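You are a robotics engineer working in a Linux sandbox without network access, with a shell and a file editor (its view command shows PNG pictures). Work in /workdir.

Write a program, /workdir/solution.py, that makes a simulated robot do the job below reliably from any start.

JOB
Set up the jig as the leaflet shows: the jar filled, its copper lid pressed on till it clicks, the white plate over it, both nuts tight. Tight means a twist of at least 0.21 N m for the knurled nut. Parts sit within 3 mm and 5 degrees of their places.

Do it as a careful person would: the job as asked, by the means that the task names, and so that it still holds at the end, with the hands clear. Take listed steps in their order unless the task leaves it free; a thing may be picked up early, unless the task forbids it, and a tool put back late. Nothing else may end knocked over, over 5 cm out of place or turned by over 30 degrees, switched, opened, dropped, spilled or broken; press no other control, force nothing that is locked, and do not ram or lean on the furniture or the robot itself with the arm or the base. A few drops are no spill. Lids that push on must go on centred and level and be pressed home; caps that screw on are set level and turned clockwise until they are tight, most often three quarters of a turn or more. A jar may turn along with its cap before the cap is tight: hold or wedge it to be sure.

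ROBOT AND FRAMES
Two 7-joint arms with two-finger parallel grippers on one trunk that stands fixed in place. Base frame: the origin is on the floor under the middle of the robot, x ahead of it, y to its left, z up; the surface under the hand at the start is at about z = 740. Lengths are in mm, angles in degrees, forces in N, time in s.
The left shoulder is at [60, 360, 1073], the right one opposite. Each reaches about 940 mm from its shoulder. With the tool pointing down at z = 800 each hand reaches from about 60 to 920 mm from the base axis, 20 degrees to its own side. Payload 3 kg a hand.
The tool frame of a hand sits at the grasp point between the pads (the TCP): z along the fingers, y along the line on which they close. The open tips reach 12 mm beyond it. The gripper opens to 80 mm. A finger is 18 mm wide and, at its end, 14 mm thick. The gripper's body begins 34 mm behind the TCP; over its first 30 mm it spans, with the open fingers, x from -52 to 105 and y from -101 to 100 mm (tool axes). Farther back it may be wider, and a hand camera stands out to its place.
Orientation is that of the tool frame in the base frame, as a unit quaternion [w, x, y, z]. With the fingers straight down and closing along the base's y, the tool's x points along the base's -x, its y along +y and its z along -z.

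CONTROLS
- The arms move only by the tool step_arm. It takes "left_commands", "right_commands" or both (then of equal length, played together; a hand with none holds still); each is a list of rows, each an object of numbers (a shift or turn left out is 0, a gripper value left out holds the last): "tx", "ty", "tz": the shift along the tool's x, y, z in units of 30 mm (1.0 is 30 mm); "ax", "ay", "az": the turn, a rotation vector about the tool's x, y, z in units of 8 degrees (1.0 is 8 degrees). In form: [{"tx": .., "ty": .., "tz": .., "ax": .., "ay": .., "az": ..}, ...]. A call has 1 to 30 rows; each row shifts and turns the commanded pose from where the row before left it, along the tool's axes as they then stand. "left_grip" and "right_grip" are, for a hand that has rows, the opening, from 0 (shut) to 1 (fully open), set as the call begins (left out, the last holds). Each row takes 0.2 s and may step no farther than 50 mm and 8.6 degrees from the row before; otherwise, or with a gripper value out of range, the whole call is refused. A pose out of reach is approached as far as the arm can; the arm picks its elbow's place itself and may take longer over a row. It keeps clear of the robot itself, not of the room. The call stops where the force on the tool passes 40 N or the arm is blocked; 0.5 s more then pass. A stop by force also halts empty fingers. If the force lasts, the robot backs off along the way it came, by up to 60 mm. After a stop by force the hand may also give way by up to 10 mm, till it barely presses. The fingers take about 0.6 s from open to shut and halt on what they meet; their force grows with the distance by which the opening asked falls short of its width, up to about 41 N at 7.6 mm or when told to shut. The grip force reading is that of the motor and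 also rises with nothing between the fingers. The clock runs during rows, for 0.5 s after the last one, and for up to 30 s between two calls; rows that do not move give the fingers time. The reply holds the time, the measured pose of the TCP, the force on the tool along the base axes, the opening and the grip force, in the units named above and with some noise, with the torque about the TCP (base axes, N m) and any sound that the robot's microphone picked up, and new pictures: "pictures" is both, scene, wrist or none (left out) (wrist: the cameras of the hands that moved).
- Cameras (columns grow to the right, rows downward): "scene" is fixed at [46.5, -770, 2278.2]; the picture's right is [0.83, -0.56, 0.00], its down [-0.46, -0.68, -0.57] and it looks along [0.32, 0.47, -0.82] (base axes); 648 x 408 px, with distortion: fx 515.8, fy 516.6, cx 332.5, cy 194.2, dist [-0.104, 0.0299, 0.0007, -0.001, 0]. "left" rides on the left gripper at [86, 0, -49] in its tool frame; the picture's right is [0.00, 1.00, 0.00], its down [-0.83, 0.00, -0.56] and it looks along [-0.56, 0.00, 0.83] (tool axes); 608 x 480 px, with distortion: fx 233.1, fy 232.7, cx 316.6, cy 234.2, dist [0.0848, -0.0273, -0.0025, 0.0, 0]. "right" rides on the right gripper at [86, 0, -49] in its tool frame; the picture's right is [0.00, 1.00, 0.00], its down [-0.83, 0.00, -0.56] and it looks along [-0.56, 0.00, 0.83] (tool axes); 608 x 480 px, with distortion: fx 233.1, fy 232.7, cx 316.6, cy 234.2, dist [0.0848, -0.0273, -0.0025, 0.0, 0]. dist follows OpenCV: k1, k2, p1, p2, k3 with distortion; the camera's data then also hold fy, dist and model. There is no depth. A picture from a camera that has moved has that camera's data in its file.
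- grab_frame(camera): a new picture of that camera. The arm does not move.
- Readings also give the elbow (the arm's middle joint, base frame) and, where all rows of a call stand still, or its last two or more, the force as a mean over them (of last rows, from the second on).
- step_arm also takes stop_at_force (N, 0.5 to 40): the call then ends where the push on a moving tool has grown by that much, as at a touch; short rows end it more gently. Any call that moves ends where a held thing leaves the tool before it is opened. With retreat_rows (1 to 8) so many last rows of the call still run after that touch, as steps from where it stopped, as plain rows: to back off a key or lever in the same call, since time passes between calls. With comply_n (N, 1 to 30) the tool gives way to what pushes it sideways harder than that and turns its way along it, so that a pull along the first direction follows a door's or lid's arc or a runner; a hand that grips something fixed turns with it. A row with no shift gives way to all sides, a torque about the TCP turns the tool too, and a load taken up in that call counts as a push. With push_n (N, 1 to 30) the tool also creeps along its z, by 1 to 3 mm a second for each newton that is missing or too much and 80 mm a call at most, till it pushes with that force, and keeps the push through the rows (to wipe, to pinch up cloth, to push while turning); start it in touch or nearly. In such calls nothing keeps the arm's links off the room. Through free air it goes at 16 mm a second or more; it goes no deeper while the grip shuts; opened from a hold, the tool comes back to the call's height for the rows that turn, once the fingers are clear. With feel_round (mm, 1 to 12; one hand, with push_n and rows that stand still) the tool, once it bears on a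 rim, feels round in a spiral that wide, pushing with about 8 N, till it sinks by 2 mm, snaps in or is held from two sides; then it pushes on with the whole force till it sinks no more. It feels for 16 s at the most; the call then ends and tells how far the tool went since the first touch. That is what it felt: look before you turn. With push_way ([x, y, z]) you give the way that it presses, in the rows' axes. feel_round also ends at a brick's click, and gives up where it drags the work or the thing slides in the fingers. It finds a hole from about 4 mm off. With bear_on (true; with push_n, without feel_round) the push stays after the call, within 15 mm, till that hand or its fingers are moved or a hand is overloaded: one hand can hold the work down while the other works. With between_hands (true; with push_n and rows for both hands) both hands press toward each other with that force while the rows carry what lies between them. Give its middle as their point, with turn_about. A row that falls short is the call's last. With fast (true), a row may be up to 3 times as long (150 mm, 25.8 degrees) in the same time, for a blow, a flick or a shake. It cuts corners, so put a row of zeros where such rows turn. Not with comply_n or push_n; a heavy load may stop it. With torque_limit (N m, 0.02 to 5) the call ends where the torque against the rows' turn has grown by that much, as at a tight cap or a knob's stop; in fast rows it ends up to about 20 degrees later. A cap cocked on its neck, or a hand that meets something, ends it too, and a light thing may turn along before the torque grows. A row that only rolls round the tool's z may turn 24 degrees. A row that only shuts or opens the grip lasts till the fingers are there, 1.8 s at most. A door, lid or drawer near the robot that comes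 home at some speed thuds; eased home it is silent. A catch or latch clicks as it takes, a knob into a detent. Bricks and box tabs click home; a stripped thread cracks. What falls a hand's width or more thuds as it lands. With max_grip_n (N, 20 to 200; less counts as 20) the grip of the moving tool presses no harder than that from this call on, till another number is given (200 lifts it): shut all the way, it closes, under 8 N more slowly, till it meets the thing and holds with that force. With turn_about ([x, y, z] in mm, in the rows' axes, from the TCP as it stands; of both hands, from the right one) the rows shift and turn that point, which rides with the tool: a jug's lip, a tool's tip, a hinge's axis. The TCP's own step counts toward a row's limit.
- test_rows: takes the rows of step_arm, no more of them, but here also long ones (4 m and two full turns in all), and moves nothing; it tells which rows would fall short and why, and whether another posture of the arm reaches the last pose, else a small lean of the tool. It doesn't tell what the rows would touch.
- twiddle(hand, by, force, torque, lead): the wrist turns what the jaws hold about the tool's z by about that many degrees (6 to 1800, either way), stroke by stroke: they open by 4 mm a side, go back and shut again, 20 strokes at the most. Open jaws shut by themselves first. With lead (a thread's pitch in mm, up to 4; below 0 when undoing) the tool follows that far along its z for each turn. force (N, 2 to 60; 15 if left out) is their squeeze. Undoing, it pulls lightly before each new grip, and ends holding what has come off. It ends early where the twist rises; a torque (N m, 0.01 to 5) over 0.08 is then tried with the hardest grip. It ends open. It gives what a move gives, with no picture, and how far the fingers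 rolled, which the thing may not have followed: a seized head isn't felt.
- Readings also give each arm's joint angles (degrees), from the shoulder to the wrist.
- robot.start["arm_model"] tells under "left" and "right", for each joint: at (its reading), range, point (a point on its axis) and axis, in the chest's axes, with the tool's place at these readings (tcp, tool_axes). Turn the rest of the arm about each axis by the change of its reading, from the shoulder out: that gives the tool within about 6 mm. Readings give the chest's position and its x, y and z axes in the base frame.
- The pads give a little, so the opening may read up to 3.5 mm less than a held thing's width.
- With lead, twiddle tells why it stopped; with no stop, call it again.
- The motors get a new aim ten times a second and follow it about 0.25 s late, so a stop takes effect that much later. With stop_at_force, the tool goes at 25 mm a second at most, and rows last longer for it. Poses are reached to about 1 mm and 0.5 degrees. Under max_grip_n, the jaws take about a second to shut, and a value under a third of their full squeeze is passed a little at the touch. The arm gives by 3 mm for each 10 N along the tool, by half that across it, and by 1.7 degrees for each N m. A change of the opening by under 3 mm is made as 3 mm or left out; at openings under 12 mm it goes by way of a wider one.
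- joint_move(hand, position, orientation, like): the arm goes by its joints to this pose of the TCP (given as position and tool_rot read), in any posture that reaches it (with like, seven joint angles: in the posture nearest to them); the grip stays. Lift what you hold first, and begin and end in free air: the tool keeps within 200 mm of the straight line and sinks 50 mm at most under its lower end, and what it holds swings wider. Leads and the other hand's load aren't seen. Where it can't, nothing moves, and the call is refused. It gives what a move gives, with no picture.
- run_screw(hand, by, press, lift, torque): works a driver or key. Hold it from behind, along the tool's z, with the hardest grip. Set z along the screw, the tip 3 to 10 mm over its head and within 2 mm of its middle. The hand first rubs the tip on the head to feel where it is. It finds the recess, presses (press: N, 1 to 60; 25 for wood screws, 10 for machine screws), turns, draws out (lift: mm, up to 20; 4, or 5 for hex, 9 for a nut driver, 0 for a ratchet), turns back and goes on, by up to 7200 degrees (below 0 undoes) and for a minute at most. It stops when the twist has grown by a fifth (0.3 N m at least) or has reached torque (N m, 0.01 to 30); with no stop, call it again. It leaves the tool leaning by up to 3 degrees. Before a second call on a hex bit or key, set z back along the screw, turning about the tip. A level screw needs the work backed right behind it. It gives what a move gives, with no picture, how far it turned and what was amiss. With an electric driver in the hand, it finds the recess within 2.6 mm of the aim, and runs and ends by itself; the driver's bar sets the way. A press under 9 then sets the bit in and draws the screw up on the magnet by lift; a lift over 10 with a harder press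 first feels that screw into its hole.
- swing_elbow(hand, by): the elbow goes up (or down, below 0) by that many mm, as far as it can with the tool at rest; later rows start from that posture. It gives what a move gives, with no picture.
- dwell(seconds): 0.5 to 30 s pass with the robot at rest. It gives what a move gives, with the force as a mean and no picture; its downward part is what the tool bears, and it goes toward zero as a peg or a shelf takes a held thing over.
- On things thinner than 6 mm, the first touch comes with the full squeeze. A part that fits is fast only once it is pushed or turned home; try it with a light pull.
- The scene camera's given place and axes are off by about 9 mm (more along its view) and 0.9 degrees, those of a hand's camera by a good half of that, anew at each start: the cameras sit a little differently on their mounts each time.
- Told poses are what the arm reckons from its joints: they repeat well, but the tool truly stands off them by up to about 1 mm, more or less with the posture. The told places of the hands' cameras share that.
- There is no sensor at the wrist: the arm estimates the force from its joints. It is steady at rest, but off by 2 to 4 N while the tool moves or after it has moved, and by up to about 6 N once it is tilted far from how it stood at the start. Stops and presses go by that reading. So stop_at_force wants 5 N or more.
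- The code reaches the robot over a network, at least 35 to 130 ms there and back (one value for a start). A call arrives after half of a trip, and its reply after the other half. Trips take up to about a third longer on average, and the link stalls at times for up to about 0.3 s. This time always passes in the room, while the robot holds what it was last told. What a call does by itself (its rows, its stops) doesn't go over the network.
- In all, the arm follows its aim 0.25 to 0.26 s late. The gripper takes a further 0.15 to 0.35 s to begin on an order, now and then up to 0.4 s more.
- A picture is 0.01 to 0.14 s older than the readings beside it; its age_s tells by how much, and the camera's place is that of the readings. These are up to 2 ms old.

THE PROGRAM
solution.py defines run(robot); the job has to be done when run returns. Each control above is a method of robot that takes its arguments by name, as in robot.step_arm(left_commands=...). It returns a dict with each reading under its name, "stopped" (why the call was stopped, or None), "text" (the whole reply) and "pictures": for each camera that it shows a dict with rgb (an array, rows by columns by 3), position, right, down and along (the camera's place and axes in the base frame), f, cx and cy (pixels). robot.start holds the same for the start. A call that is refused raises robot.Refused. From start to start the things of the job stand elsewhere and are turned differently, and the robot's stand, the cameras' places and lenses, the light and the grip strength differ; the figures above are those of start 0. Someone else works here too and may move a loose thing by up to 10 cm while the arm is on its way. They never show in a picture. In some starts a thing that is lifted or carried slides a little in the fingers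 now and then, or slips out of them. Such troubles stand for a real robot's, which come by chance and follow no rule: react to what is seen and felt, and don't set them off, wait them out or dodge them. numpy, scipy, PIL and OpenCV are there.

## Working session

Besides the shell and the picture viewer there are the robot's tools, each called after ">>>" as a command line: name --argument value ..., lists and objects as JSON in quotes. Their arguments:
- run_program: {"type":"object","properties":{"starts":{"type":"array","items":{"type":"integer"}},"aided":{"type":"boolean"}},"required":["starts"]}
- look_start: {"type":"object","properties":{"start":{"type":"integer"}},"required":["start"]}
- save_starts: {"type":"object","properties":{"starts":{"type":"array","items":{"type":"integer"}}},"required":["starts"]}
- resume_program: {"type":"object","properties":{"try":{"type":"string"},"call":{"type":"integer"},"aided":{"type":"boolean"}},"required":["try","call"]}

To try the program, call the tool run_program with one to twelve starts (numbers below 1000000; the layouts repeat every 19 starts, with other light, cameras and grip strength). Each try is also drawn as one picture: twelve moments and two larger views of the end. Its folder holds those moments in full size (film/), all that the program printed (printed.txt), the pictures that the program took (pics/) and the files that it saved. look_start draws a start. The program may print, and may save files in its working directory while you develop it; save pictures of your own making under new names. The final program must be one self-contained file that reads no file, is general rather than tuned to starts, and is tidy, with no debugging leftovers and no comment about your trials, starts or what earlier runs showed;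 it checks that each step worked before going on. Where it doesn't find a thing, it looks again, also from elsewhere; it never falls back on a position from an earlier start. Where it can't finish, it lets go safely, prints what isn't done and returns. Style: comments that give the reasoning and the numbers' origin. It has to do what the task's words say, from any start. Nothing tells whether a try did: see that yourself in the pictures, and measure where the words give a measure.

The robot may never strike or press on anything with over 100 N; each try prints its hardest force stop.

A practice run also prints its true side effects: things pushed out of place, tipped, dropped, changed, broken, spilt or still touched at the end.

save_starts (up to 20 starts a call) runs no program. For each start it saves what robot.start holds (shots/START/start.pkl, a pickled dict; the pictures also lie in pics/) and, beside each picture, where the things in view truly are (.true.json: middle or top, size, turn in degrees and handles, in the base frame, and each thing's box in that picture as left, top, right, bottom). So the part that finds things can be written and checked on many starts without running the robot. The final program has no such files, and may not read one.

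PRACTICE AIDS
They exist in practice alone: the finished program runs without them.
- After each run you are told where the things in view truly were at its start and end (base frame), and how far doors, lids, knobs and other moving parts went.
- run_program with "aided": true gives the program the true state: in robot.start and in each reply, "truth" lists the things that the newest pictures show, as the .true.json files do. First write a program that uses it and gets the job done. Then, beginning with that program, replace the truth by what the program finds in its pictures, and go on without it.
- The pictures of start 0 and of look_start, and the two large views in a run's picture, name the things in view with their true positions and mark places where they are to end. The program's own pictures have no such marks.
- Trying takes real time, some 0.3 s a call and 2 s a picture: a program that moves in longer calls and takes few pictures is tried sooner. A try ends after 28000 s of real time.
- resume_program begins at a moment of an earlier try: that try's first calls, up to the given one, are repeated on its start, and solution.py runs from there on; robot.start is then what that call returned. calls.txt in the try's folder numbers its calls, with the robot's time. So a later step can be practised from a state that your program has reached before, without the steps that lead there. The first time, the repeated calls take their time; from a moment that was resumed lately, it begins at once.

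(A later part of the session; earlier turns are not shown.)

```bash
cd /workdir; cat src/p4.py
```

```text
# ---------------------------------------------------------------------------
# The arms
# ---------------------------------------------------------------------------
TIP = 12.0                      # the finger tips reach this far past the TCP
TRAVEL = STUD_TOP + 35          # at this height of the TCP an empty, upright hand clears the studs
ROW_MM, ROW_DEGREES = 36.0, 7.0     # a row may be 50 mm and 8.6 degrees at the most
STILL = [{}]


class Arm:
    """One arm. step_arm's rows are relative, so the pose last asked for is kept here."""

    def __init__(self, robot, name):
        self.robot, self.name, self.side = robot, name, 1 if name == "left" else -1
        self.shoulder = np.array([60.0, 360.0 * self.side, 1073.0])
        self.mid_yaw = -60.0 * self.side    # the last joint turns 140 degrees either way from here
        self.mount, self.jig, self.camera_offsets = np.zeros(6), None, []
        self.read(robot.start)
        self.anchor()

    def read(self, reply):
        w, x, y, z = reply[self.name + "_tool_rot"]
        self.axes = Rotation.from_quat([x, y, z, w]).as_matrix()
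        self.position = np.array(reply[self.name + "_position"], float)
        self.force = np.array(reply[self.name + "_ft_force"], float)
        self.torque = np.array(reply[self.name + "_wrist_torque"], float)
        self.width = reply[self.name + "_gripper_width"]
        self.stopped, self.text = reply.get("stopped") or "", reply.get("text", "")

    def anchor(self):
        """Take the measured pose as the one asked for: so it is after a stop or a felt move."""
        self.aim, self.angles = self.position.copy(), tool_angles(self.axes, self.mid_yaw)

    def play(self, rows, opening=None, **options):
        options[self.name + "_commands"] = rows
        if opening is not None:
            options[self.name + "_grip"] = float(np.clip(opening / 80, 0, 1))
        self.read(self.robot.step_arm(**options))

    def follow(self, points, angles, opening=None, **options):
        """One row for each of these poses. Gives False if something stopped the arm on its way.

        The yaw is never wrapped, so that the wrist stays within its range.
        """
        start, frames, rows = self.aim, tool_axes(*np.vstack([self.angles, angles]).T), []
        for axes, following, way in zip(frames, frames[1:], np.diff(np.vstack([start, points]), axis=0)):
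            twist = Rotation.from_matrix(axes.T @ following).as_rotvec(degrees=True)
            rows.append(dict(zip(("tx", "ty", "tz", "ax", "ay", "az"), map(float, [*axes.T @ way / 30, *twist / 8]))))
        for first in range(0, len(rows), 30):
            self.play(rows[first:first + 30], opening, **options)
            if "as much as was asked" in self.stopped:
                # After a touch the aim lies on the line, as far as the tool got.
                way = unit(points[-1] - start)
                self.aim = start + way * ((self.position - start) @ way)
                return False
            if self.stopped or "out of reach" in self.text:
                self.anchor()
                return False
        self.aim, self.angles = np.array(points[-1], float), np.array(angles[-1], float)
        return True

    def move(self, position, angles=None, step=ROW_MM, **options):
        """A straight line, bent toward the shoulder where it leaves the arm's reach."""
        angles = self.angles if angles is None else angles
        n = int(max(np.linalg.norm(position - self.aim) / step, np.linalg.norm(angles - self.angles) / ROW_DEGREES)) + 1
        points, angles = np.linspace(self.aim, position, n + 1)[1:], np.linspace(self.angles, angles, n + 1)[1:]
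        for i in range(n - 1):
            points[i] = self.within_reach(points[i], tool_axes(*angles[i]), 4)
        return self.follow(points, angles, **options)

    def settle(self, position, angles, within=0.3):
        """A short move in free air; then take out what it missed by (friction leaves up to 1 mm)."""
        for attempt in range(4):
            skew = np.degrees(Rotation.from_matrix(self.axes.T @ tool_axes(*angles)).magnitude())
            if apart(self.position, position) < within and abs(self.position[2] - position[2]) < 1.5 and skew < 0.6:
                break
            if attempt:
                self.anchor()
            if not self.move(position, angles, step=15):
                break

    def lower(self, z, force=7.0):
        """Go straight down to z, unless something is touched first. Gives True at a touch."""
        return not self.move(at(self.aim, z), step=4.5, stop_at_force=force)

    def rise(self, z, step=ROW_MM):
        if self.aim[2] < z - 0.5:
            self.move(self.within_reach(at(self.aim, z), self.axes, 3), step=step)

    def jaws(self, opening, force=200.0):
        self.play(STILL, opening, max_grip_n=force)

    def press(self, force, rows, **options):
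        """Push straight down, however the tool leans."""
        self.play(STILL * rows, push_n=force, push_way=list(map(float, -UP @ self.axes)), **options)
        self.anchor()

    def look(self):
        """A picture. Its told place is off the told TCP by a steady 1 to 2 mm, which is taken out."""
        picture = self.robot.grab_frame(camera=self.name)["pictures"][self.name]
        self.camera_offsets.append(picture["position"] - self.position - self.axes @ CAMERA_IN_TOOL)
        place = picture["position"] - np.median(self.camera_offsets, 0)
        return View(dict(picture, position=place), self.mount, self.width)

    def wrist(self, position, axes):
        """By the robot's arm_model the wrist lies 207 mm behind the TCP and 88 mm to the side, toward the arm."""
        z = axes[..., 2]
        d = self.shoulder - position
        return position - 207 * z + 88 * unit(d - z * np.sum(d * z, -1, keepdims=True))

    def spare_reach(self, position, axes):
        """How far the arm is from being stretched out: the wrist gets at most 719 mm from the shoulder."""
        return 719 - np.linalg.norm(self.wrist(position, axes) - self.shoulder, axis=-1)

    def within_reach(self, position, axes, spare):
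        position = np.array(position, float)
        while self.spare_reach(position, axes) < spare and apart(position, self.shoulder) > 100:
            position -= 2 * unit(at(position - self.shoulder, 0))
        return position

    def yaws(self, step, through=0.0):
        """The yaws that the wrist can take, in steps that pass through a given one."""
        yaws = through + step * np.arange(-np.ceil(540 / step), np.ceil(540 / step))
        return yaws[abs(yaws - self.mid_yaw) < 138]

    def awkwardness(self, position, axes, yaw, opening, obstacles, least_gap=1.0):
        """The cost of coming straight down to a pose; infinite if that cannot be."""
        swing = abs(yaw - self.mid_yaw)
        spare = self.spare_reach(np.array([position, at(position, max(position[2], TRAVEL + 20))]), axes).min()
        if spare < 5 or swing > 138:
            return np.inf
        fingers, body = clearances(position, axes, opening, obstacles)
        body = min(body, np.linalg.norm(obstacles - self.wrist(position, axes), axis=1).min(initial=200) - WRIST_RADIUS)
        if fingers < least_gap or body < 4:
            return np.inf
        return (max(10 / max(fingers, 1) - 1, 0) + max(18 / (body - 2) - 1, 0) + max(30 / spare - 1, 0)
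                + (swing / 110) ** 4 + 0.001 * abs(yaw))


# The hand behind the fingers as boxes in the tool frame (low and high corner).
HAND = np.array([[[-26, -101, -175], [26, 101, -35]],       # body
                 [[-56, -18, -88], [-25, 18, -40]],         # block opposite the camera
                 [[25, -20, -120], [110, 20, -46]],         # camera and its bracket
                 [[-47, -22, -280], [47, 22, -105]],        # the round flange, as two boxes
                 [[-38, -40, -280], [38, 40, -105]]])
WRIST_RADIUS = 90.0


def hang(axes):
    """How far the finger tips, and the rest of the hand, hang under the TCP."""
    return (-TIP * axes[2, 2] + 9.5 * abs(axes[2, 0]),
            -np.minimum(HAND[:, 0] * axes[2], HAND[:, 1] * axes[2]).sum(1).min())


def outside_by(gaps):
    """Signed distance from a box, given how far a point lies outside it along each axis."""
    return np.linalg.norm(np.maximum(gaps, 0), axis=-1) + np.minimum(gaps.max(-1), 0)


def clearances(position, axes, opening, obstacles):
    """The gaps from the fingers, and from the rest of the hand, to the obstacles or the table."""
    tips, lowest = position[2] - np.array(hang(axes))
    tips -= (opening / 2 + 14.5) * abs(axes[2, 1])
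    if tips < TABLE or lowest < TABLE:
        return -1, -1
    local = (obstacles[obstacles[:, 2] > lowest - 18] - position) @ axes
    body = outside_by(np.maximum(HAND[:, 0, None] - local, local - HAND[:, 1, None])).min(initial=50)
    # What lies lower than the tips is not in the fingers' way. A finger is 14.5 mm
    # thick at its end and slants outward to 26 mm at its root.
    local = (obstacles[obstacles[:, 2] > tips - 0.5] - position) @ axes
    x, y, z = abs(local[:, 0]), abs(local[:, 1]) - opening / 2, local[:, 2]
    across = np.maximum(-y, y - np.interp(z, (-21, -4), (26, 14.5)))
    fingers = outside_by(np.c_[x - np.interp(z, (-21, -19), (11, 9)), across, np.maximum(z - TIP, -40 - z)])
    return fingers.min(initial=50), min(body, lowest - TABLE)


def hand_points(opening):
    """Points some 20 mm apart on the fingers and on the front faces of the hand's boxes."""
    points = [[(x, side * (opening / 2 + y), z) for x in (-9, 9) for side in (1, -1) for y, z in ((0, TIP), (14, TIP), (26, -21))]]
    for low, high in HAND:
        xs, ys = (np.linspace(a, b, int((b - a) / 22) + 2) for a, b in zip(low[:2], high[:2]))
        points.append([(x, y, high[2]) for x in xs for y in ys])
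        points.append([(x, y, max(low[2], high[2] - 40)) for x in xs[[0, -1]] for y in ys])
    return np.vstack(points)


# ---------------------------------------------------------------------------
# Grips
# ---------------------------------------------------------------------------
# Near the table the camera allows a lean of 28 degrees one way, the block opposite it 45 the other.
PITCHES = (0, 10, -10, 18, -18, 25, -25, 28, -32, -40, -44, -52)
# The jaws' opening while they hold each part; the pads give about a millimetre.
HELD_WIDTH = {"ring": 11.2, "jar": 1.6, "bundle": 42.0, "lid": 71.2, "spacer": 19.0,
              "plate": 57.6, "washer": 23.2, "nut": 28.8}
# The opening on the way to a part, and a narrow one for letting it go and for cramped places.
OPENINGS = {"ring": (28, 20), "jar": (24, 16), "bundle": (62, 49), "lid": (50, 50), "spacer": (32, 25),
            "plate": (80, 68), "washer": (36, 29), "nut": (42, 35)}


class Grip:
    """How a part is held: the TCP and the tool's axes in the part's frame, spun so that the jaws close along y."""

    def __init__(self, arm, kind, yaw, lean, offset, cost=0.0):
        self.arm, self.kind, self.yaw, self.lean, self.cost = arm, kind, yaw, lean, cost + 0.12 * abs(lean)
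        self.offset, self.stance = np.array(offset, float), tool_axes(0, lean)
        self.opening, self.release = OPENINGS[kind]

    def pose(self, foot, yaw, axis=UP):
        """The TCP and the tool's axes that put the part there."""
        frame = frame_about(axis, yaw)
        return foot + frame @ self.offset, frame @ self.stance

    def on(self, part):
        """The TCP and the tool's angles that take the part."""
        position, axes = self.pose(part.foot, self.yaw, part.axis)
        return position, tool_angles(axes, self.yaw)

    def held(self):
        """The part as the hand should now be holding it."""
        frame = self.arm.axes @ self.stance.T
        return Part(self.kind, self.arm.position - frame @ self.offset, frame)


def grips_on(part, arm):
    """All ways in which an arm might take a part as it lies."""
    kind, lowest = part.kind, part.surface()[:, 2].min()
    if kind == "plate":
        yaws = arm.yaws(180, part.yaw)
    else:
        yaws = arm.yaws(7.5 if abs(part.axis[2]) > 0.5 else 180, bearing(part.axis) if part.tilt > 3 else 0)
    for pitch, yaw in itertools.product(PITCHES, yaws):
        frame = frame_about(part.axis, yaw)
        lean = wrap(pitch + np.degrees(np.arctan2(-frame[2, 0], frame[2, 2])))
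        if abs(frame[2, 1]) > 0.4 or (abs(lean) > 46 and kind in ("ring", "jar", "lid", "plate")):
            continue
        low = max(hang(tool_axes(0, lean))[0], TIP) + 0.8       # the tips just clear the part's foot
        if kind == "ring":          # by its wall, high enough for the inner finger to clear the disc
            offsets = [(0, side * (part.radius - RING_WALL / 2), low + 5) for side in (1, -1)]
        elif kind == "jar":         # too wide for the jaws: by its rim
            offsets = [(0, side * (part.radius - 1), part.height - 8) for side in (1, -1)]
        elif kind == "lid":         # from inside, as fingers outside would meet the jar
            offsets = [(0, 0, low + 2.5)]
        elif kind == "plate":
            offsets = [(0, 0, z) for z in (low - 1.8, low + 1)]
        elif kind == "bundle" and part.tilt < 20:   # by its very top, which ends 28 mm under the jar's rim
            offsets = [(x - 7 * np.sin(np.radians(lean)), 0, part.height + 1) for x in (-4, 4)]
        else:                       # on its axis, and higher where the tips would meet what it lies on
            height = {"bundle": 98, "spacer": 19 if part.tilt < 20 else 14, "washer": 4, "nut": 14.8 if part.tilt < 20 else 11}[kind]
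            lift = lowest + max(hang(tool_axes(0, pitch))[0], TIP) + 0.8 - (part.foot + height * part.axis)[2]
            offsets = [height * UP + max(lift, 0) * frame[2]]
            # Beside the base or another part the fingers may have to stand a little off the middle, or higher.
            for shift in [4 * heading(yaw), -4 * heading(yaw)] + [6.5 * UP] * (kind == "spacer" and part.tilt < 20):
                yield Grip(arm, kind, yaw, lean, offsets[0] + shift @ frame, 3)
        for offset in offsets:
            yield Grip(arm, kind, yaw, lean, offset)


def low_way(grip, goal, angles, cloud, risk):
    """Rows that carry a held part to a pose, round things rather than over them, so that a fall is short.

    The way is a Bezier curve, found by random search, that keeps 12 mm from all in the cloud.
    risk(points) weighs a fall there. Gives the TCP's places and the tool's angles.
    """
    arm, cell, margin = grip.arm, 4.0, 12.0
    corner = np.array([WORK_X[0], WORK_Y[0]]) - 200
    heights = np.full((int(np.ptp(WORK_X) / cell) + 100, int(np.ptp(WORK_Y) / cell) + 100), TABLE, np.float32)

    def cells(points):
        return tuple(np.clip((points[..., i] - corner[i]) / cell, 0, heights.shape[i] - 1).astype(int) for i in (0, 1))

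    np.maximum.at(heights, cells(cloud), cloud[:, 2])
    heights = cv2.dilate(heights, (np.linalg.norm(kernel_grid(margin, cell), axis=-1) <= margin + 1).astype(np.uint8))

    t = np.linspace(0, 1, 70)[:, None]
    turns = arm.angles + (angles - arm.angles) * np.interp(t, (0.05, 0.6), (0, 1))
    frames = tool_axes(*turns.T)
    part = (SKIN[grip.kind] - grip.offset) @ grip.stance
    part = part[np.unique(np.round(part * (1, 1, 0.3) / 7), axis=0, return_index=True)[1]]
    part = np.vstack([part, ((SKIN[grip.kind][SKIN[grip.kind][:, 2] == 0] - grip.offset) @ grip.stance)[::2]])
    body = np.vstack([hand_points(HELD_WIDTH[grip.kind]), part]) @ frames.transpose(0, 2, 1)
    straight = arm.aim + t * (goal - arm.aim)
    wrist = (arm.wrist(straight, frames) - straight)[:, None] + block(ORIGIN, (65, 65), -55, 0)[::17]
    body, foot = np.concatenate([body, wrist], 1), frames @ (-grip.offset @ grip.stance)

    def way(via):
        flat = (1 - t) ** 3 * arm.aim[:2] + 3 * t * (1 - t) * ((1 - t) * via[0] + t * via[1]) + t ** 3 * goal[:2]
        least = np.max(heights[cells(flat[:, None] + body[..., :2])] - body[..., 2], 1) + margin
        least[[0, -1]] = np.maximum(least[[0, -1]], (arm.aim[2] + margin, goal[2]))
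        gone = np.r_[0, np.cumsum(np.linalg.norm(np.diff(flat, axis=0), axis=1))]
        points = np.c_[flat, np.max(least - 4 * abs(gone - gone[:, None]), 1)]      # slopes of 4 to 1 at most
        return np.vstack([arm.aim, points, goal])

    def cost(via):
        points = way(via)
        under = np.vstack([foot[:1], foot]) + (points[1:] + points[:-1]) / 2
        lengths = np.linalg.norm(np.diff(points, axis=0), axis=1)
        overreach = np.maximum(5 - arm.spare_reach(points[1:-1], frames), 0)
        return lengths @ (1 + risk(under) * (under[:, 2] - TABLE) / 30) + 200 * overreach.sum()

    via, rng = np.linspace(arm.aim[:2], goal[:2], 4)[1:3], np.random.default_rng(0)
    for spread, n in ((250, 150), (140, 50), (90, 30), (50, 30), (25, 30)):
        via = min([via, *(via + rng.normal(0, spread, (n, 2, 2)))], key=cost)
    return in_rows(way(via), np.vstack([arm.angles, turns, angles]))


def in_rows(points, angles):
    """The fewest rows, each of the length that a row may have, that stay within 3 mm of a way."""
    fine = np.linspace(0, len(points) - 1, 12 * len(points) - 11)
    points, angles = (np.array([np.interp(fine, range(len(a)), c) for c in a.T]).T for a in (points, angles))
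    kept = [0]
    for i in range(1, len(points)):
        chord, between = points[i] - points[kept[-1]], points[kept[-1]:i] - points[kept[-1]]
        if i > kept[-1] + 1 and (np.linalg.norm(chord) > ROW_MM or np.linalg.norm(angles[i] - angles[kept[-1]]) > ROW_DEGREES
                                 or np.linalg.norm(np.cross(between, unit(chord)), axis=1).max() > 3):
            kept.append(i - 1)
    kept = kept[1:] + [len(points) - 1]
    return points[kept], angles[kept]
```

```bash
cd /workdir; sed -n 1,330p src/p5.py
```

```text
# ---------------------------------------------------------------------------
# What is where
# ---------------------------------------------------------------------------
class Bench:
    """The jig, the leaflet, the plate's rest, the parts that are in place and those that lie loose."""

    def __init__(self, jig, leaflet):
        self.jig, self.leaflet, self.rest = jig, leaflet, None
        self.loose, self.placed = [], []
        self.needed = {"ring": 1, "jar": 1, "bundle": 3, "lid": 1, "spacer": 2, "plate": 1, "washer": 2, "nut": 2}

    def missing(self):
        return {k: n - sum(p.kind == k for p in self.loose + self.placed) for k, n in self.needed.items()}

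    def over_base(self, points, margin=0.0):
        return np.all(abs((points[..., :2] - self.jig.centre[:2]) @ spin(self.jig.yaw)[:2, :2]) < np.add(BASE_HALF, margin), -1)

    def cloud(self, but=None):
        """Points on everything that the hand has to keep clear of."""
        jig = self.jig
        clouds = [block(at(jig.centre, TABLE), BASE_HALF, BASE_TOP - TABLE, jig.yaw), self.leaflet.points]
        for side in (1, -1):
            clouds += [tube(at(jig.post(side), BASE_TOP), POST_RADIUS, SHOULDER - BASE_TOP),
                       tube(at(jig.post(side), SHOULDER), STUD_RADIUS, STUD_TOP - SHOULDER)]
        if self.rest:
            clouds.append(block(at(self.rest.foot, TABLE), REST_HALF, REST_HEIGHT, self.rest.yaw))
        for part in self.loose + self.placed:
            if part is not but:
                clouds.append(part.surface())
            if part.kind == "plate" and part in self.placed:    # the hand comes from above: nothing under it is free
                rim = part.surface()[np.any(abs(SKIN["plate"][:, :2]) == PLATE_HALF, 1)][::4]
                clouds += [rim - drop * UP for drop in range(20, 140, 20)]
        return np.vstack(clouds)

    def obstacles(self, near, but=None):
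        cloud = self.cloud(but)
        # The hand widens upward: low things matter only near the fingers.
        return cloud[np.linalg.norm(cloud[:, :2] - near[:2], axis=1) < 190 + 0.7 * (cloud[:, 2] - TABLE)]

    def ground(self, points):
        """The height of the flat top that a part would come to rest on there."""
        z = np.where(self.over_base(points), BASE_TOP, TABLE)
        z[np.linalg.norm(points[..., :2] - self.jig.centre[:2], axis=-1) < DISC_RADIUS] = DISC_TOP
        for part in self.placed + self.loose:
            top = {"jar": JAR_FLOOR, "lid": 1.5, "plate": part.height}.get(part.kind)
            if top and part.tilt < 3:
                z = np.where(part.covers(points, -2), np.maximum(z, part.foot[2] + top), z)
        return z

    def in_sight(self, part, view):
        """Whether nothing stands between the camera and a part."""
        ray = np.linspace(part.middle, view.place, 60)
        return cKDTree(self.cloud(but=part)).query(ray[ray[:, 2] > part.middle[2] + 8])[0].min(initial=99) > 12

    def take_stock(self, views, area, fallen=False):
        """Check the loose parts in an area against the views, and look there for those that are missing."""
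        for part in list(self.loose):
            near = views_of(part.middle, views)
            if len(near) >= 2 and all(low < c < high for c, (low, high) in zip(part.middle, area)):
                fitted, share = fit_part(part, near, 3)
                self.loose.remove(part)
                if share > ENOUGH[part.kind][1]:
                    self.loose.append(fitted)

        def taken(grid):
            return np.any([self.over_base(grid, 1) & (not fallen), self.leaflet.covers(grid)]
                          + [p.covers(grid, 1) for p in self.loose], 0)

        for part in find_parts(views, area, taken, self.missing(), self.ground if fallen else None):
            if part.kind == "jar":
                part = with_label(part, views_of(part.middle, views, 8))
            if part.kind == "plate" and abs(part.foot[2] - TABLE - REST_HEIGHT) < 3 and not self.rest:
                self.rest = part
            self.loose.append(part)

    def clear_spots(self, part, arm):
        """A few places on the table, near a part and within an arm's easy reach, with room for it and the hand."""
        spots = table_grid((-150, 121), (-520, 521), 15.0).reshape(-1, 2) + self.jig.centre[:2]
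        room = cKDTree(self.cloud(but=part)[:, :2]).query(spots)[0] - max(part.radius, part.height / 2)
        cost = (300 / np.clip(room, 1, 110) + 0.004 * np.linalg.norm(spots - part.middle[:2], axis=1)
                + 0.02 * np.maximum(np.linalg.norm(spots - arm.shoulder[:2], axis=1) - 660, 0)
                + 0.03 * np.maximum(self.jig.centre[0] - 110 - spots[:, 0], 0))     # the table's edge is near
        return [(100 - score, at(spot, TABLE)) for score, spot in peaks(100 - cost, spots, 80, 60, 3)]


# ---------------------------------------------------------------------------
# Handling the parts
# ---------------------------------------------------------------------------
class Retry(Exception):
    """A step went wrong in a way that a fresh look at a place may mend."""

    def __init__(self, reason, place):
        super().__init__(reason)
        self.place = place


# A way of setting a part down: what it costs, where its foot goes, the hand's yaw, the part's axis.
Seat = collections.namedtuple("Seat", "cost foot yaw axis", defaults=[UP])


class Handler:
    def __init__(self, robot):
        self.robot = robot
        self.left, self.right = self.arms = Arm(robot, "left"), Arm(robot, "right")
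        self.bench = self.working = self.grip = None
        self.doubted = False

    def note(self, *words):
        pass

    # ----- moving about --------------------------------------------------

    def park(self, arm):
        arm.rise(TRAVEL + 30)
        arm.move(np.array([480, 430 * arm.side, 1080.0]), np.zeros(3))

    def travel(self, arm, position, angles):
        """With an empty hand: up, then across. One arm works at a time; the other waits by its shoulder."""
        if self.working is not arm:
            self.park(self.left if arm is self.right else self.right)
            self.working = arm
        clear = STUD_TOP + 23 + max(*hang(arm.axes), *hang(tool_axes(*angles)))
        arm.rise(clear)
        if not arm.move(at(position, max(position[2], clear)), np.array(angles, float), opening=80):
            raise Retry(f"the {arm.name} arm was stopped ({arm.stopped or 'out of reach'})", position)

    # ----- looking -------------------------------------------------------

    def glance(self, arm, position, yaw):
        """A picture from there, or from as near as the arm reaches."""
        self.travel(arm, arm.within_reach(position, tool_axes(yaw), 12), (yaw, 0, 0))
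        return arm.look()

    def get_bearings(self):
        """Find the jig, calibrate both cameras on it, and find the leaflet and the parts."""
        spots = [spot_jig(View(self.robot.start["pictures"][a.name])) for a in self.arms]
        for arm, x, y in ((self.left, 600, 100), (self.right, 600, -200), (self.left, 600, 350)):
            if max(score for score, _ in spots) < 0.6:
                spots.append(spot_jig(self.glance(arm, (x, y, 1100), 0)))
        score, rough = max(spots, key=lambda s: s[0])
        if score < 0.45:
            raise Failed("the jig was not found")
        views, facing_leaflet = [], []
        for arm in self.arms:
            def tour(stops):
                return [self.glance(arm, rough.centre + (dx, dy * arm.side, z), yaw * arm.side).picture
                        for dx, dy, z, yaw in stops]

            pictures = tour(((-150, 40, 1090, 0), (-60, 0, 980, 0), (0, 0, 980, 70), (0, 60, 980, -90), (-20, 20, 980, -175)))
            arm.mount, arm.jig, share = calibrate(pictures)
            if share < 0.6:
                pictures += tour(((-30, 0, 1030, -135), (-30, 30, 1030, -45), (-30, 0, 1030, 35)))
                arm.mount, arm.jig, share = calibrate(pictures)
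            if share < 0.5:
                raise Failed(f"the {arm.name} camera could not be calibrated")
            pictures += tour(((20, 250, 1000, -175), (0, 380, 1000, -90), (10, 260, 1000, 0), (-120, 260, 1000, 0)))
            own = [View(p, arm.mount) for p in pictures]
            views += own
            facing_leaflet += own[:2] + own[-2:]
        self.bench = Bench(self.right.jig, Leaflet(facing_leaflet, self.right.jig))
        self.bench.take_stock(views, (WORK_X, WORK_Y))

    def survey(self, centre, half=190.0):
        """Look at an area from four sides and take stock of it."""
        arm = self.left if centre[1] > self.bench.jig.centre[1] else self.right
        stops = ((-60, 0), (40, 70), (30, -90), (40, -175))
        views = [self.glance(arm, at(centre, 1000) + d * heading(yaw * arm.side), yaw * arm.side) for d, yaw in stops]
        self.bench.take_stock(views, [(c - half, c + half) for c in centre[:2]], fallen=True)
        self.note("survey", centre, [f"{p} z{p.middle[2]:.0f} t{p.tilt:.0f}" for p in self.bench.loose if apart(p.foot, centre) < 270], self.bench.missing())

    def find_all(self, kind, near):
        """Search the table, from a place outward, for as long as a part of this kind is missing."""
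        places = [self.bench.jig.centre + (dx, dy, 0) for dy in (-260, 260, 0, -520, 520) for dx in (-110, 130)]
        for place in sorted(places, key=lambda p: apart(p, near)):
            if self.bench.missing()[kind] > 0:
                self.survey(place)

    # ----- planning ------------------------------------------------------

    def plan(self, parts, seats, snug=False):
        """The least awkward part, grip and seat. seats(grip, part) gives those to try, the best first for each yaw."""
        best, known, around = (np.inf, None, None, None), {}, {}

        def possible(grip, part):
            key = (grip.arm, round(grip.lean), *grip.offset.round(), part.kind == "jar" and grip.yaw)
            if key not in known:
                found = {}
                for seat in seats(grip, part):
                    spot = (*seat.foot[:2].round(), seat.yaw)
                    if spot not in found:
                        if spot[:2] not in around:
                            around[spot[:2]] = self.bench.obstacles(seat.foot, but=part if len(parts) == 1 else None)
                        # In a snug place the fingers may come to a touch, as they open by only 1 mm there.
                        cost = grip.arm.awkwardness(*grip.pose(*seat[1:]), seat.yaw, HELD_WIDTH[part.kind] + 2 if snug
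                                                    else max(grip.release, HELD_WIDTH[part.kind]), around[spot[:2]], 0 if snug else 1)
                        if cost < np.inf:
                            found[spot] = seat._replace(cost=seat.cost + cost * (0.2 if snug else 1))
                known[key] = list(found.values())
            return known[key]

        for part, arm in itertools.product(parts, self.arms):
            if apart(part.middle, arm.shoulder) > 1000:
                continue
            obstacles = self.bench.obstacles(part.middle, but=part)
            for posed in [part] + [part.reversed()] * (part.kind in REVERSIBLE and part.tilt > 60):
                for grip in sorted(grips_on(posed, arm), key=lambda g: g.cost):
                    # What lies far out leaves few ways of holding it, so it gets the first and roomiest seat.
                    cost = grip.cost + 0.05 * min(1000 - apart(part.middle, arm.shoulder), 230) * snug
                    if cost < best[0]:
                        pose = *grip.pose(posed.foot, grip.yaw, posed.axis), grip.yaw
                        pick = arm.awkwardness(*pose, grip.opening, obstacles)
                        if pick == np.inf:
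                            pick, grip.opening = 3 + arm.awkwardness(*pose, grip.release, obstacles), grip.release
                        cost += pick
                    if cost < best[0]:
                        for seat in possible(grip, posed if posed is not part else part):
                            total = cost + seat.cost + 0.008 * abs(seat.yaw - grip.yaw) + 0.002 * apart(seat.foot, part.foot)
                            if total < best[0]:
                                best = (total, (part, posed), grip, seat)
        if best[1]:
            self.note("plan", best[1][1], f"tilt {best[1][1].tilt:.0f} cost {best[0]:.1f}", best[2].arm.name, f"yaw {best[2].yaw:.0f} lean {best[2].lean:.0f}", best[2].offset, best[3].foot, round(best[3].yaw), best[3].axis)
        return best

    # ----- taking and setting down ---------------------------------------

    def pick(self, known, part, grip):
        """Close in on a part and grip it, looking again at every stage as someone may have moved it."""
        arm, kind, bench = grip.arm, part.kind, self.bench
        tcp, angles = grip.on(part)
        self.travel(arm, at(tcp, TRAVEL + 20), angles)
        views, tilted = [], part.tilt % 180 > 0.5
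        for stage in range(3):
            tcp, angles = grip.on(part)
            if stage == 1:
                above = at(tcp, max(tcp[2] + 45, part.surface()[:, 2].max() + 25))
                arm.move(above, angles, opening=grip.opening)
                arm.settle(above, angles, 0.6)
            elif stage == 2 and arm.lower(tcp[2]) and arm.position[2] > tcp[2] + 1.5:
                bench.loose.remove(known)
                raise Retry(f"the hand met something over the {part}", part.middle)
            views.append(arm.look())
            fitted, share = fit_part(part, views, 5 if stage == 0 else 2, 1.0 if tilted else 0.7, 3 if tilted else 0.01)
            alone = fit_part(fitted, views[-1:], 1.5)[1]
            self.note("look", stage, fitted.middle, round(share, 2), round(alone, 2))
            if stage < 2 and (alone < 0.7 * ENOUGH[kind][1] or apart(fitted.middle, known.middle) > 8):
                bench.loose.remove(known)
                raise Retry(f"the {known} is not where it was", known.middle)
            if stage == 0 and not self.doubted:
                for other in bench.loose:
                    shown = colour_at(other, views[0]) if other is not known and apart(other.foot, tcp) < 260 else None
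                    if shown is not None and shown < 0.2 and other.kind != "plate" and bench.in_sight(other, views[0]):
                        self.doubted = True
                        raise Retry(f"the {other} is not where it was", other.middle)
            if alone > 0.7 * ENOUGH[kind][1]:
                if kind == "plate":
                    grip.yaw += wrap(fitted.yaw - grip.yaw, 180)
                part = fitted
        self.doubted = False
        tcp, angles = grip.on(part)
        arm.settle(at(tcp, arm.aim[2]), angles)
        arm.jaws(80 if kind == "lid" else 0, 20 if kind == "bundle" else 200)
        self.note("grip", arm.width, arm.position, arm.force)
        bench.loose.remove(known)
        if not self.holds(grip):
            arm.jaws(grip.opening)
            raise Retry(f"the jaws missed the {part}", part.middle)
        # The jaws centre the part between them, but along them it stays where it stood.
        grip.offset[[0, 2]] = ((arm.position - part.foot) @ frame_about(part.axis, grip.yaw))[[0, 2]]
        self.grip = grip

    def holds(self, grip):
        return (abs(grip.arm.width - HELD_WIDTH[grip.kind]) < {"jar": 1.1, "bundle": 5.0}.get(grip.kind, 3.0)
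                and "left the tool" not in grip.arm.stopped)

    def check_held(self):
        grip = self.grip
        if not self.holds(grip):
            self.grip, place = None, grip.held().middle
            self.note("SLIP", grip.kind, grip.arm.width, grip.held().foot, grip.arm.stopped[:30])
            grip.arm.jaws(grip.release)
            raise Retry(f"the {grip.kind} slipped from the fingers", place)

    def carry(self, seat, gap):
        """Carry the held part to `gap` over a seat. Gives the height of the TCP at which it sits there."""
        grip, bench = self.grip, self.bench
        arm = grip.arm

        def target():
            position, axes = grip.pose(*seat[1:])
            return position + gap * UP, tool_angles(axes, seat.yaw)

        def risk(points):   # what falls on the jig is hard to get at, what falls near the table's edge is lost
            return 1 + 2 * bench.over_base(points, 10) + np.maximum(bench.jig.centre[0] - 130 - points[:, 0], 0) / 20

        way = low_way(grip, *target(), bench.cloud(), risk)
        self.note("way", len(way[0]), "top", round(way[0][:, 2].max() - way[0][-1, 2]), "high rows", np.sum(way[0][:, 2] - grip.offset[2] > 800))
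        arrived = arm.follow(*way)
        self.check_held()
        if not arrived:
            raise Retry(f"the {arm.name} arm was stopped ({arm.stopped or 'out of reach'})", arm.position)
        if grip.kind in ("ring", "jar"):      # pinched at one side, these sag or swivel a little
            part, share = fit_part(grip.held(), [arm.look()], 4, 3, 3)
            self.note("in hand", (part.foot - grip.held().foot) @ arm.axes, part.tilt, round(share, 2))
            if share > ENOUGH[grip.kind][1]:
                grip.offset, grip.stance = (arm.position - part.foot) @ part.axes, part.axes.T @ arm.axes
        arm.settle(*target(), 0.4)
        self.check_held()
        return target()[0][2] - gap

    def lower_into(self, z, slack, over):
        """Lower the held part to z, or till it rests. If it catches on the way, feel round for the way in."""
        arm = self.grip.arm
        arm.lower(z - over)
        self.check_held()
        self.note("touch", arm.position, round(arm.position[2] - z, 1), arm.force)
        if arm.position[2] > z + slack:
            arm.press(8, 3, feel_round=4)
            self.check_held()
            self.note("felt", arm.position, round(arm.position[2] - z, 1))
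        if arm.position[2] > z + slack and arm.lower(z - over) and arm.position[2] > z + slack:
            self.check_held()
            raise Retry(f"the {self.grip.kind} did not go in", arm.position)

    def let_go(self):
        grip, self.grip = self.grip, None
        grip.arm.jaws(grip.release)
        grip.arm.rise(grip.arm.aim[2] + 25, step=13)
        grip.arm.anchor()       # a push leaves the pose asked for deeper than the one measured
```

```bash
cd /workdir; sed -n 330,560p src/p5.py; cat src/z_dev.py; cat dev.py
```

```text
        grip.arm.anchor()       # a push leaves the pose asked for deeper than the one measured

    def table_seats(self, grip, part, leans, spots):
        """Ways of setting a part on the table with its axis leaning by given angles."""
        for (cost, spot), lean in itertools.product(spots, leans):
            depth = -(SKIN[part.kind] @ turn([0, lean, 0])[2]).min()
            for yaw in grip.arm.yaws(15):
                axis = spin(yaw) @ turn([0, lean, 0])[:, 2]
                # A lying part is next taken with the wrist over its top end, which should be toward the robot.
                away = 3 * (1 + axis @ unit(at(spot - grip.arm.shoulder, 0))) * (abs(lean) > 45)
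                yield Seat(cost + away + 0.2 * abs(wrap(lean, 90)), spot + depth * UP - at(axis, 0) * part.height / 2, yaw, axis)

    def set_down(self, seat):
        arm = self.grip.arm
        arm.lower(self.carry(seat, 12) - 5)
        self.check_held()
        self.let_go()

    def put_aside(self):
        """Set the held part down on the table, so that the hand is free."""
        grip = self.grip
        part, cloud = grip.held(), self.bench.cloud()
        grip.arm.rise(grip.arm.aim[2] + 12)
        seats = [s._replace(cost=s.cost + 0.008 * abs(s.yaw - grip.arm.angles[0])
                            + grip.arm.awkwardness(*grip.pose(*s[1:]), s.yaw, grip.opening, self.bench.obstacles(s.foot)))
                 for s in self.table_seats(grip, part, (0, 90 * np.sign(grip.lean)), self.bench.clear_spots(part, grip.arm)[:2])]
        seat = min(seats, key=lambda s: s.cost, default=None)
        if seat is None or seat.cost == np.inf:
            grip.arm.lower(TABLE + TIP)
            self.let_go()
        else:
            self.set_down(seat)
        return grip.arm.position

    def relay(self, parts):
        """Set a part that cannot be put in place from where it lies down anew: upright, or else a step nearer to it."""
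        for part in parts:
            spots = {arm: self.bench.clear_spots(part, arm) for arm in self.arms}
            for leans in ((0, 8, -8), (90, -90, 100, -100, 107, -107))[:1 + (90 in RESTS[part.kind] and part.tilt > 30)]:
                _, found, grip, seat = self.plan([part], lambda g, p: self.table_seats(g, p, leans, spots[g.arm]))
                if found:
                    self.pick(*found, grip)
                    self.set_down(seat)
                    self.survey(seat.foot)
                    return
        raise Failed(f"the hand cannot get at the {parts[0]}")

    def fetch(self, kind, seats, snug=False):
        """Grip a part so that it can be put in one of the seats. Gives that seat."""
        for _ in range(4):
            parts = [p for p in self.bench.loose if p.kind == kind]
            if not parts:
                raise Failed(f"no {kind} was found")
            _, found, grip, seat = self.plan(parts, seats, snug)
            if found:
                self.pick(*found, grip)
                return seat
            self.relay(parts)
        raise Failed(f"no way was found to put the {kind} in place")


# ---------------------------------------------------------------------------
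# The job
# ---------------------------------------------------------------------------
# Where each part's foot comes to rest: the heights of the stack, added up.
SEAT = {"ring": BASE_TOP, "jar": DISC_TOP, "bundle": DISC_TOP + JAR_FLOOR, "lid": DISC_TOP + 131,
        "spacer": SHOULDER, "plate": SHOULDER + 25, "washer": SHOULDER + 35, "nut": SHOULDER + 43}
NUT_LOOSE = STUD_TOP - 8        # a nut slides down this far before its thread takes


class Job(Handler):
    def __init__(self, robot):
        super().__init__(robot)
        self.studs = {}

    def place_of(self, kind, arm, side=0):
        """Where a part belongs, as this arm has felt it or its own camera has measured it."""
        return at(self.studs.get((arm, side), arm.jig.post(side)), SEAT[kind] + arm.jig.rise)

    def confirm(self, arm, part):
        """Look at a part that has just been let go, and count it as placed."""
        views = [arm.look()]
        arm.rise(TRAVEL + 20)
        views.append(arm.look())
        fitted, share = fit_part(part, views, 3, 3, 3)
        self.note("confirm", part.kind, fitted.foot - part.foot, round(fitted.tilt, 1), round(share, 2), [np.round(colour_at(fitted, v) or -1, 2) for v in views])
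        self.bench.placed.append(part)

    def put_ring(self):
        seat = self.fetch("ring", lambda g, _: [Seat(0, self.place_of("ring", g.arm), yaw) for yaw in g.arm.yaws(7.5)])
        self.lower_into(self.carry(seat, 16), 2.8, 6)
        self.let_go()
        self.confirm(self.working, Part("ring", seat.foot))

    def put_jar(self):
        def label_to_front(grip, jar):
            label = bearing(jar.axes[:, 0] @ frame_about(jar.axis, grip.yaw))
            yaw = grip.arm.mid_yaw + wrap(self.bench.jig.yaw + 180 - label - grip.arm.mid_yaw)
            return [Seat(0, self.place_of("jar", grip.arm), yaw)]

        seat = self.fetch("jar", label_to_front)
        self.lower_into(self.carry(seat, 26), 7, 6)
        self.let_go()
        self.confirm(self.working, Part("jar", seat.foot))

    def put_bundle(self):
        way, radius = ((41, 29), (139, 29), (-90, 24))[sum(p.kind == "bundle" for p in self.bench.placed)]
        way += self.bench.jig.yaw

        def lowest(grip, _):
            """The hand's body stops at the jar's rim, so the bundle has to be let go a little over the floor."""
            foot = self.place_of("bundle", grip.arm) + radius * heading(way)
            yaws = np.concatenate([grip.arm.yaws(180, way + d) for d in (0, 6, -6, 12, -12)])
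            return [Seat(fall, foot + fall * UP, yaw) for yaw in yaws for fall in range(0, 31, 2)] * bool(abs(grip.lean) < 33)

        seat = self.fetch("bundle", lowest, snug=True)
        arm = self.working
        gap = SEAT["jar"] + SIZE["jar"][1] + 8 - seat.foot[2]
        z = self.carry(seat, gap)
        # Slowly past the rim, and again for the last of the way.
        if not arm.lower(z + gap - 16) and arm.move(at(arm.aim, z + 12), step=18):
            arm.lower(z - 3)
        self.check_held()
        self.note("touch", round(arm.position[2] - z, 1))
        if arm.position[2] > z + 15:
            raise Retry("the bundle did not go in", arm.position)
        self.let_go()
        self.confirm(arm, Part("bundle", at(seat.foot, SEAT["bundle"])))

    def put_lid(self):
        seat = self.fetch("lid", lambda g, _: [Seat(0, self.place_of("lid", g.arm), yaw) for yaw in g.arm.yaws(7.5)] * bool(abs(g.lean) < 1))
        arm = self.working
        z = self.carry(seat, 22)
        arm.lower(z - 6)
        self.check_held()
        # Its tapered plug finds the way by itself, as the jar can shift a little. Feeling round would turn the jar.
        arm.press(10, 5)
        self.note("push", arm.position, round(arm.position[2] - z, 1), arm.force)
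        if arm.position[2] > z + 5:
            self.lower_into(z, 5, 6)
        for push in (22, 30):
            arm.press(push, 8)
            self.note("push", arm.position, arm.force)
            if "snap" in arm.text:
                break
        # The push bends the arm and drags the jar aside: ease off, and bring the jar back to the middle.
        arm.press(3, 10)
        self.note("ease", arm.position, arm.force)
        arm.settle(at(self.grip.pose(*seat[1:])[0], arm.aim[2]), np.array([seat.yaw, 0, 0]), 0.6)
        self.note("centre", arm.position, arm.force)
        self.let_go()
        self.confirm(arm, Part("lid", seat.foot))

    def put_plate(self):
        seat = self.fetch("plate", lambda g, _: [Seat(0, self.place_of("plate", g.arm), yaw) for yaw in g.arm.yaws(180, g.arm.jig.yaw + 90)])
        self.lower_into(self.carry(seat, STUD_TOP + 10 - seat.foot[2]), 15, 6)
        self.let_go()
        self.confirm(self.working, Part("plate", seat.foot, spin(seat.yaw)))

    def put_on_stud(self, kind, side):
        rest = NUT_LOOSE if kind == "nut" else SEAT[kind]

        def lowest(grip, _):
            """As low on the stud as the hand gets, and at least 10 mm down it."""
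            foot = self.place_of(kind, grip.arm, side) + (rest - SEAT[kind]) * UP
            return [Seat(0.1 * fall, foot + fall * UP, yaw) for yaw in grip.arm.yaws(15)
                    for fall in {"spacer": (12, 24, 36, 48), "washer": (0, 6, 13), "nut": (0,)}[kind]] * bool(abs(grip.lean) < 53)

        seat = self.fetch(kind, lowest)
        z = self.carry(seat, STUD_TOP + 8 - seat.foot[2])
        self.lower_into(z, STUD_TOP - 4 - seat.foot[2], 4 if seat.foot[2] < rest + 3 else 0)
        self.studs[self.working, side] = self.grip.held().foot
        self.let_go()
        self.confirm(self.working, Part(kind, at(seat.foot, rest)))

    def tighten(self, side):
        arm = self.left if side > 0 else self.right
        nut = at(arm.jig.post(side), NUT_LOOSE + arm.jig.rise)
        angles = np.array([arm.mid_yaw, 0, 0])
        self.travel(arm, at(nut, TRAVEL), angles)
        arm.move(nut + 36 * UP, opening=42)
        arm.settle(nut + 36 * UP, angles)
        arm.lower(nut[2] + 14.8)
        for _ in range(6):
            arm.read(self.robot.twiddle(hand=arm.name, by=1800, force=20, torque=0.35, lead=1.25))
            arm.anchor()
            self.note("twiddle", arm.position, arm.angles, arm.width, arm.stopped, [l for l in arm.text.split("\n") if "roll" in l])
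            if arm.stopped:
                break
        arm.rise(arm.aim[2] + 25, step=13)
        self.confirm(arm, Part("nut", self.place_of("nut", arm, side)))

    def steps(self):
        sides = ((-1, "right"), (1, "left"))
        steps = [("the ring", "ring", self.put_ring), ("the jar", "jar", self.put_jar)]
        steps += [(f"bundle {n}", "bundle", self.put_bundle) for n in (1, 2, 3)] + [("the lid", "lid", self.put_lid)]
        for kind in ("spacer", "washer", "nut"):
            steps += [(f"the {name} {kind}", kind, lambda k=kind, s=side: self.put_on_stud(k, s)) for side, name in sides]
            if kind == "spacer":
                steps.append(("the plate", "plate", self.put_plate))
        return steps + [(f"tightening the {name} nut", "nut", lambda s=side: self.tighten(s)) for side, name in sides]

    def attempt(self, name, kind, step):
        place = None
        for _ in range(10):
            try:
                if self.grip:
                    place = self.put_aside()
                if place is not None:
                    self.survey(place)
                self.find_all(kind, self.bench.jig.centre if place is None else place)
                return step()
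            except Retry as trouble:
                print(f"{name}: {trouble}; looking again")
                place = trouble.place
        raise Failed("it went wrong again and again")

    def run(self):
        self.get_bearings()
        for name, kind, step in self.steps():
            self.note("==", name)
            self.attempt(name, kind, step)
        self.park(self.working)


def run(robot):
    Job(robot).run()


# ======== development only ========
import traceback, json, sys
np.set_printoptions(suppress=True, precision=1, linewidth=200)
_LOG = []
class _Spy:
    def __init__(s, robot): s._r, s.n, s.start, s.Refused, s.t = robot, 0, robot.start, robot.Refused, 0
    def __getattr__(s, name):
        def call(**kw):
            rep = s.rep = getattr(s._r, name)(**kw); s.n += 1; s.t = rep.get("time_s", s.t)
            keys = ('time_s', 'left_', 'right_', 'chest', 'left joints', 'right joints')
            extra = [l for l in rep.get("text", "").split("\n") if not l.startswith(keys)]
            if name == "grab_frame":
                arm = getattr(s.job, kw["camera"])
                s.shots.append(dict(n=s.n, hand=arm.name, mount=list(arm.mount), width=arm.width, pos=list(arm.position), axes=arm.axes.tolist(), truth=[(t["name"], t["centre"], t["yaw"], t["tilt"]) for t in rep.get("truth", [])]))
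                s.truth = rep.get("truth", []) or s.truth
            elif extra and name == "step_arm":
                extra = [l.replace("the force on the tool changed by as much as was asked", "touch").split("; the commanded")[0] for l in extra if not l.startswith("stops so far") and "as much as was asked" not in l]
                if not extra: return rep
                _LOG.append(f"      {s.n} {extra}"[:260])
            return rep
        return call
def _note(self, *words):
    if words[0] == "==": self.robot.kind = [w for w in words[1].split() if not w.isdigit()][-1]
    _LOG.append(f"{self.robot.n} " + " ".join(str(w).replace("\n", "|") for w in words))
    if words[0] in ("survey", "confirm"):
        _LOG.append("      TRUE " + str([(t["centre"], t["tilt"]) for t in self.robot.truth if t["name"].split()[-1] == self.robot.kind]))
Handler.note = _note
def run(robot):
    spy = _Spy(robot); spy.shots = []; spy.truth = []
    job = spy.job = Job(spy)
    import builtins
    def say(*a): _LOG.append(f"{spy.n} PRINT " + " ".join(map(str, a))); builtins.print(spy.n, *a)
    globals()["print"] = say
    try:
        job.run()
    except Exception:
        _LOG.append(traceback.format_exc()); builtins.print(spy.n, traceback.format_exc()[-120:])
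    open("log.txt", "w").write("\n".join(_LOG)); json.dump(spy.shots, open("shots.json", "w"))
import glob,json,sys,pickle,time
src=''.join(open(f).read() for f in sorted(glob.glob('/workdir/src/p*.py')))
open('/workdir/v/_all.py','w').write(src)
exec(compile(src,'/workdir/v/_all.py','exec'))
import geo
np.set_printoptions(suppress=True,linewidth=200,precision=2)
def pics(run,h): return [geo.load(f) for f in sorted(glob.glob(f'/workdir/runs/{run}/pics/*_{h}.png')) if '/000_' not in f]
def truth_of(s):
    out={}
    for c in('scene','left','right'):
        for t in json.load(open(f'/workdir/shots/{s%19}/pics/000_{c}.true.json'))['things']: out[t['name'],tuple(t['centre'])]=t
    return list(out.values())
def draw(v,curves,z=1,box=None,gain=1.3,img=None):
    im=np.clip((v.rgb if img is None else img)*gain,0,255).astype(np.uint8)
    if box is None: box=(0,0,im.shape[1],im.shape[0])
    x0,y0,x1,y1=[int(a) for a in box]
    im=cv2.warpAffine(im,np.array([[z,0,-x0*z],[0,z,-y0*z]],float),((x1-x0)*z,(y1-y0)*z),flags=cv2.INTER_CUBIC)
    for P in curves:
        for u in (v.project(P) if P.shape[1]==3 else P):
            if np.all(np.abs(u)<1e4): cv2.circle(im,(int(round((u[0]-x0)*z)),int(round((u[1]-y0)*z))),1 if z>1 else 0,(255,0,0) if P.shape[1]==3 else (0,255,0),-1)
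    return im[::-1,::-1].copy()
def sheet(ims,cols,f='/workdir/v/a.png',scale=1):
    h=max(i.shape[0] for i in ims);w=max(i.shape[1] for i in ims);M=np.zeros((-(-len(ims)//cols)*h,cols*w,3),np.uint8)
    for k,i in enumerate(ims): M[k//cols*h:k//cols*h+i.shape[0],k%cols*w:k%cols*w+i.shape[1]]=i if i.ndim==3 else i[...,None]
    if scale!=1: M=cv2.resize(M,None,fx=scale,fy=scale,interpolation=cv2.INTER_AREA)
    geo.save(f,M)
def shots(run):
    off=dict(left=[],right=[]);out={};fs=sorted([f for f in glob.glob(f'/workdir/runs/{run}/pics/*.png') if '/000_' not in f],key=lambda f:int(f.split('/')[-1].split('_')[0]))
    for s,f in zip(json.load(open(f'/workdir/runs/{run}/shots.json')),fs):
        p=geo.load(f);off[s['hand']].append(np.array(p['position'])-s['pos']-np.array(s['axes'])@CAMERA_IN_TOOL);p['position']=np.array(p['position'])-np.median(off[s['hand']],0)
        v=View(p,np.array(s['mount']),s['width']);v.s=s;v.tcp=np.array(s['pos']);v.tool=np.array(s['axes']);out[s['n']]=v
    return out
```

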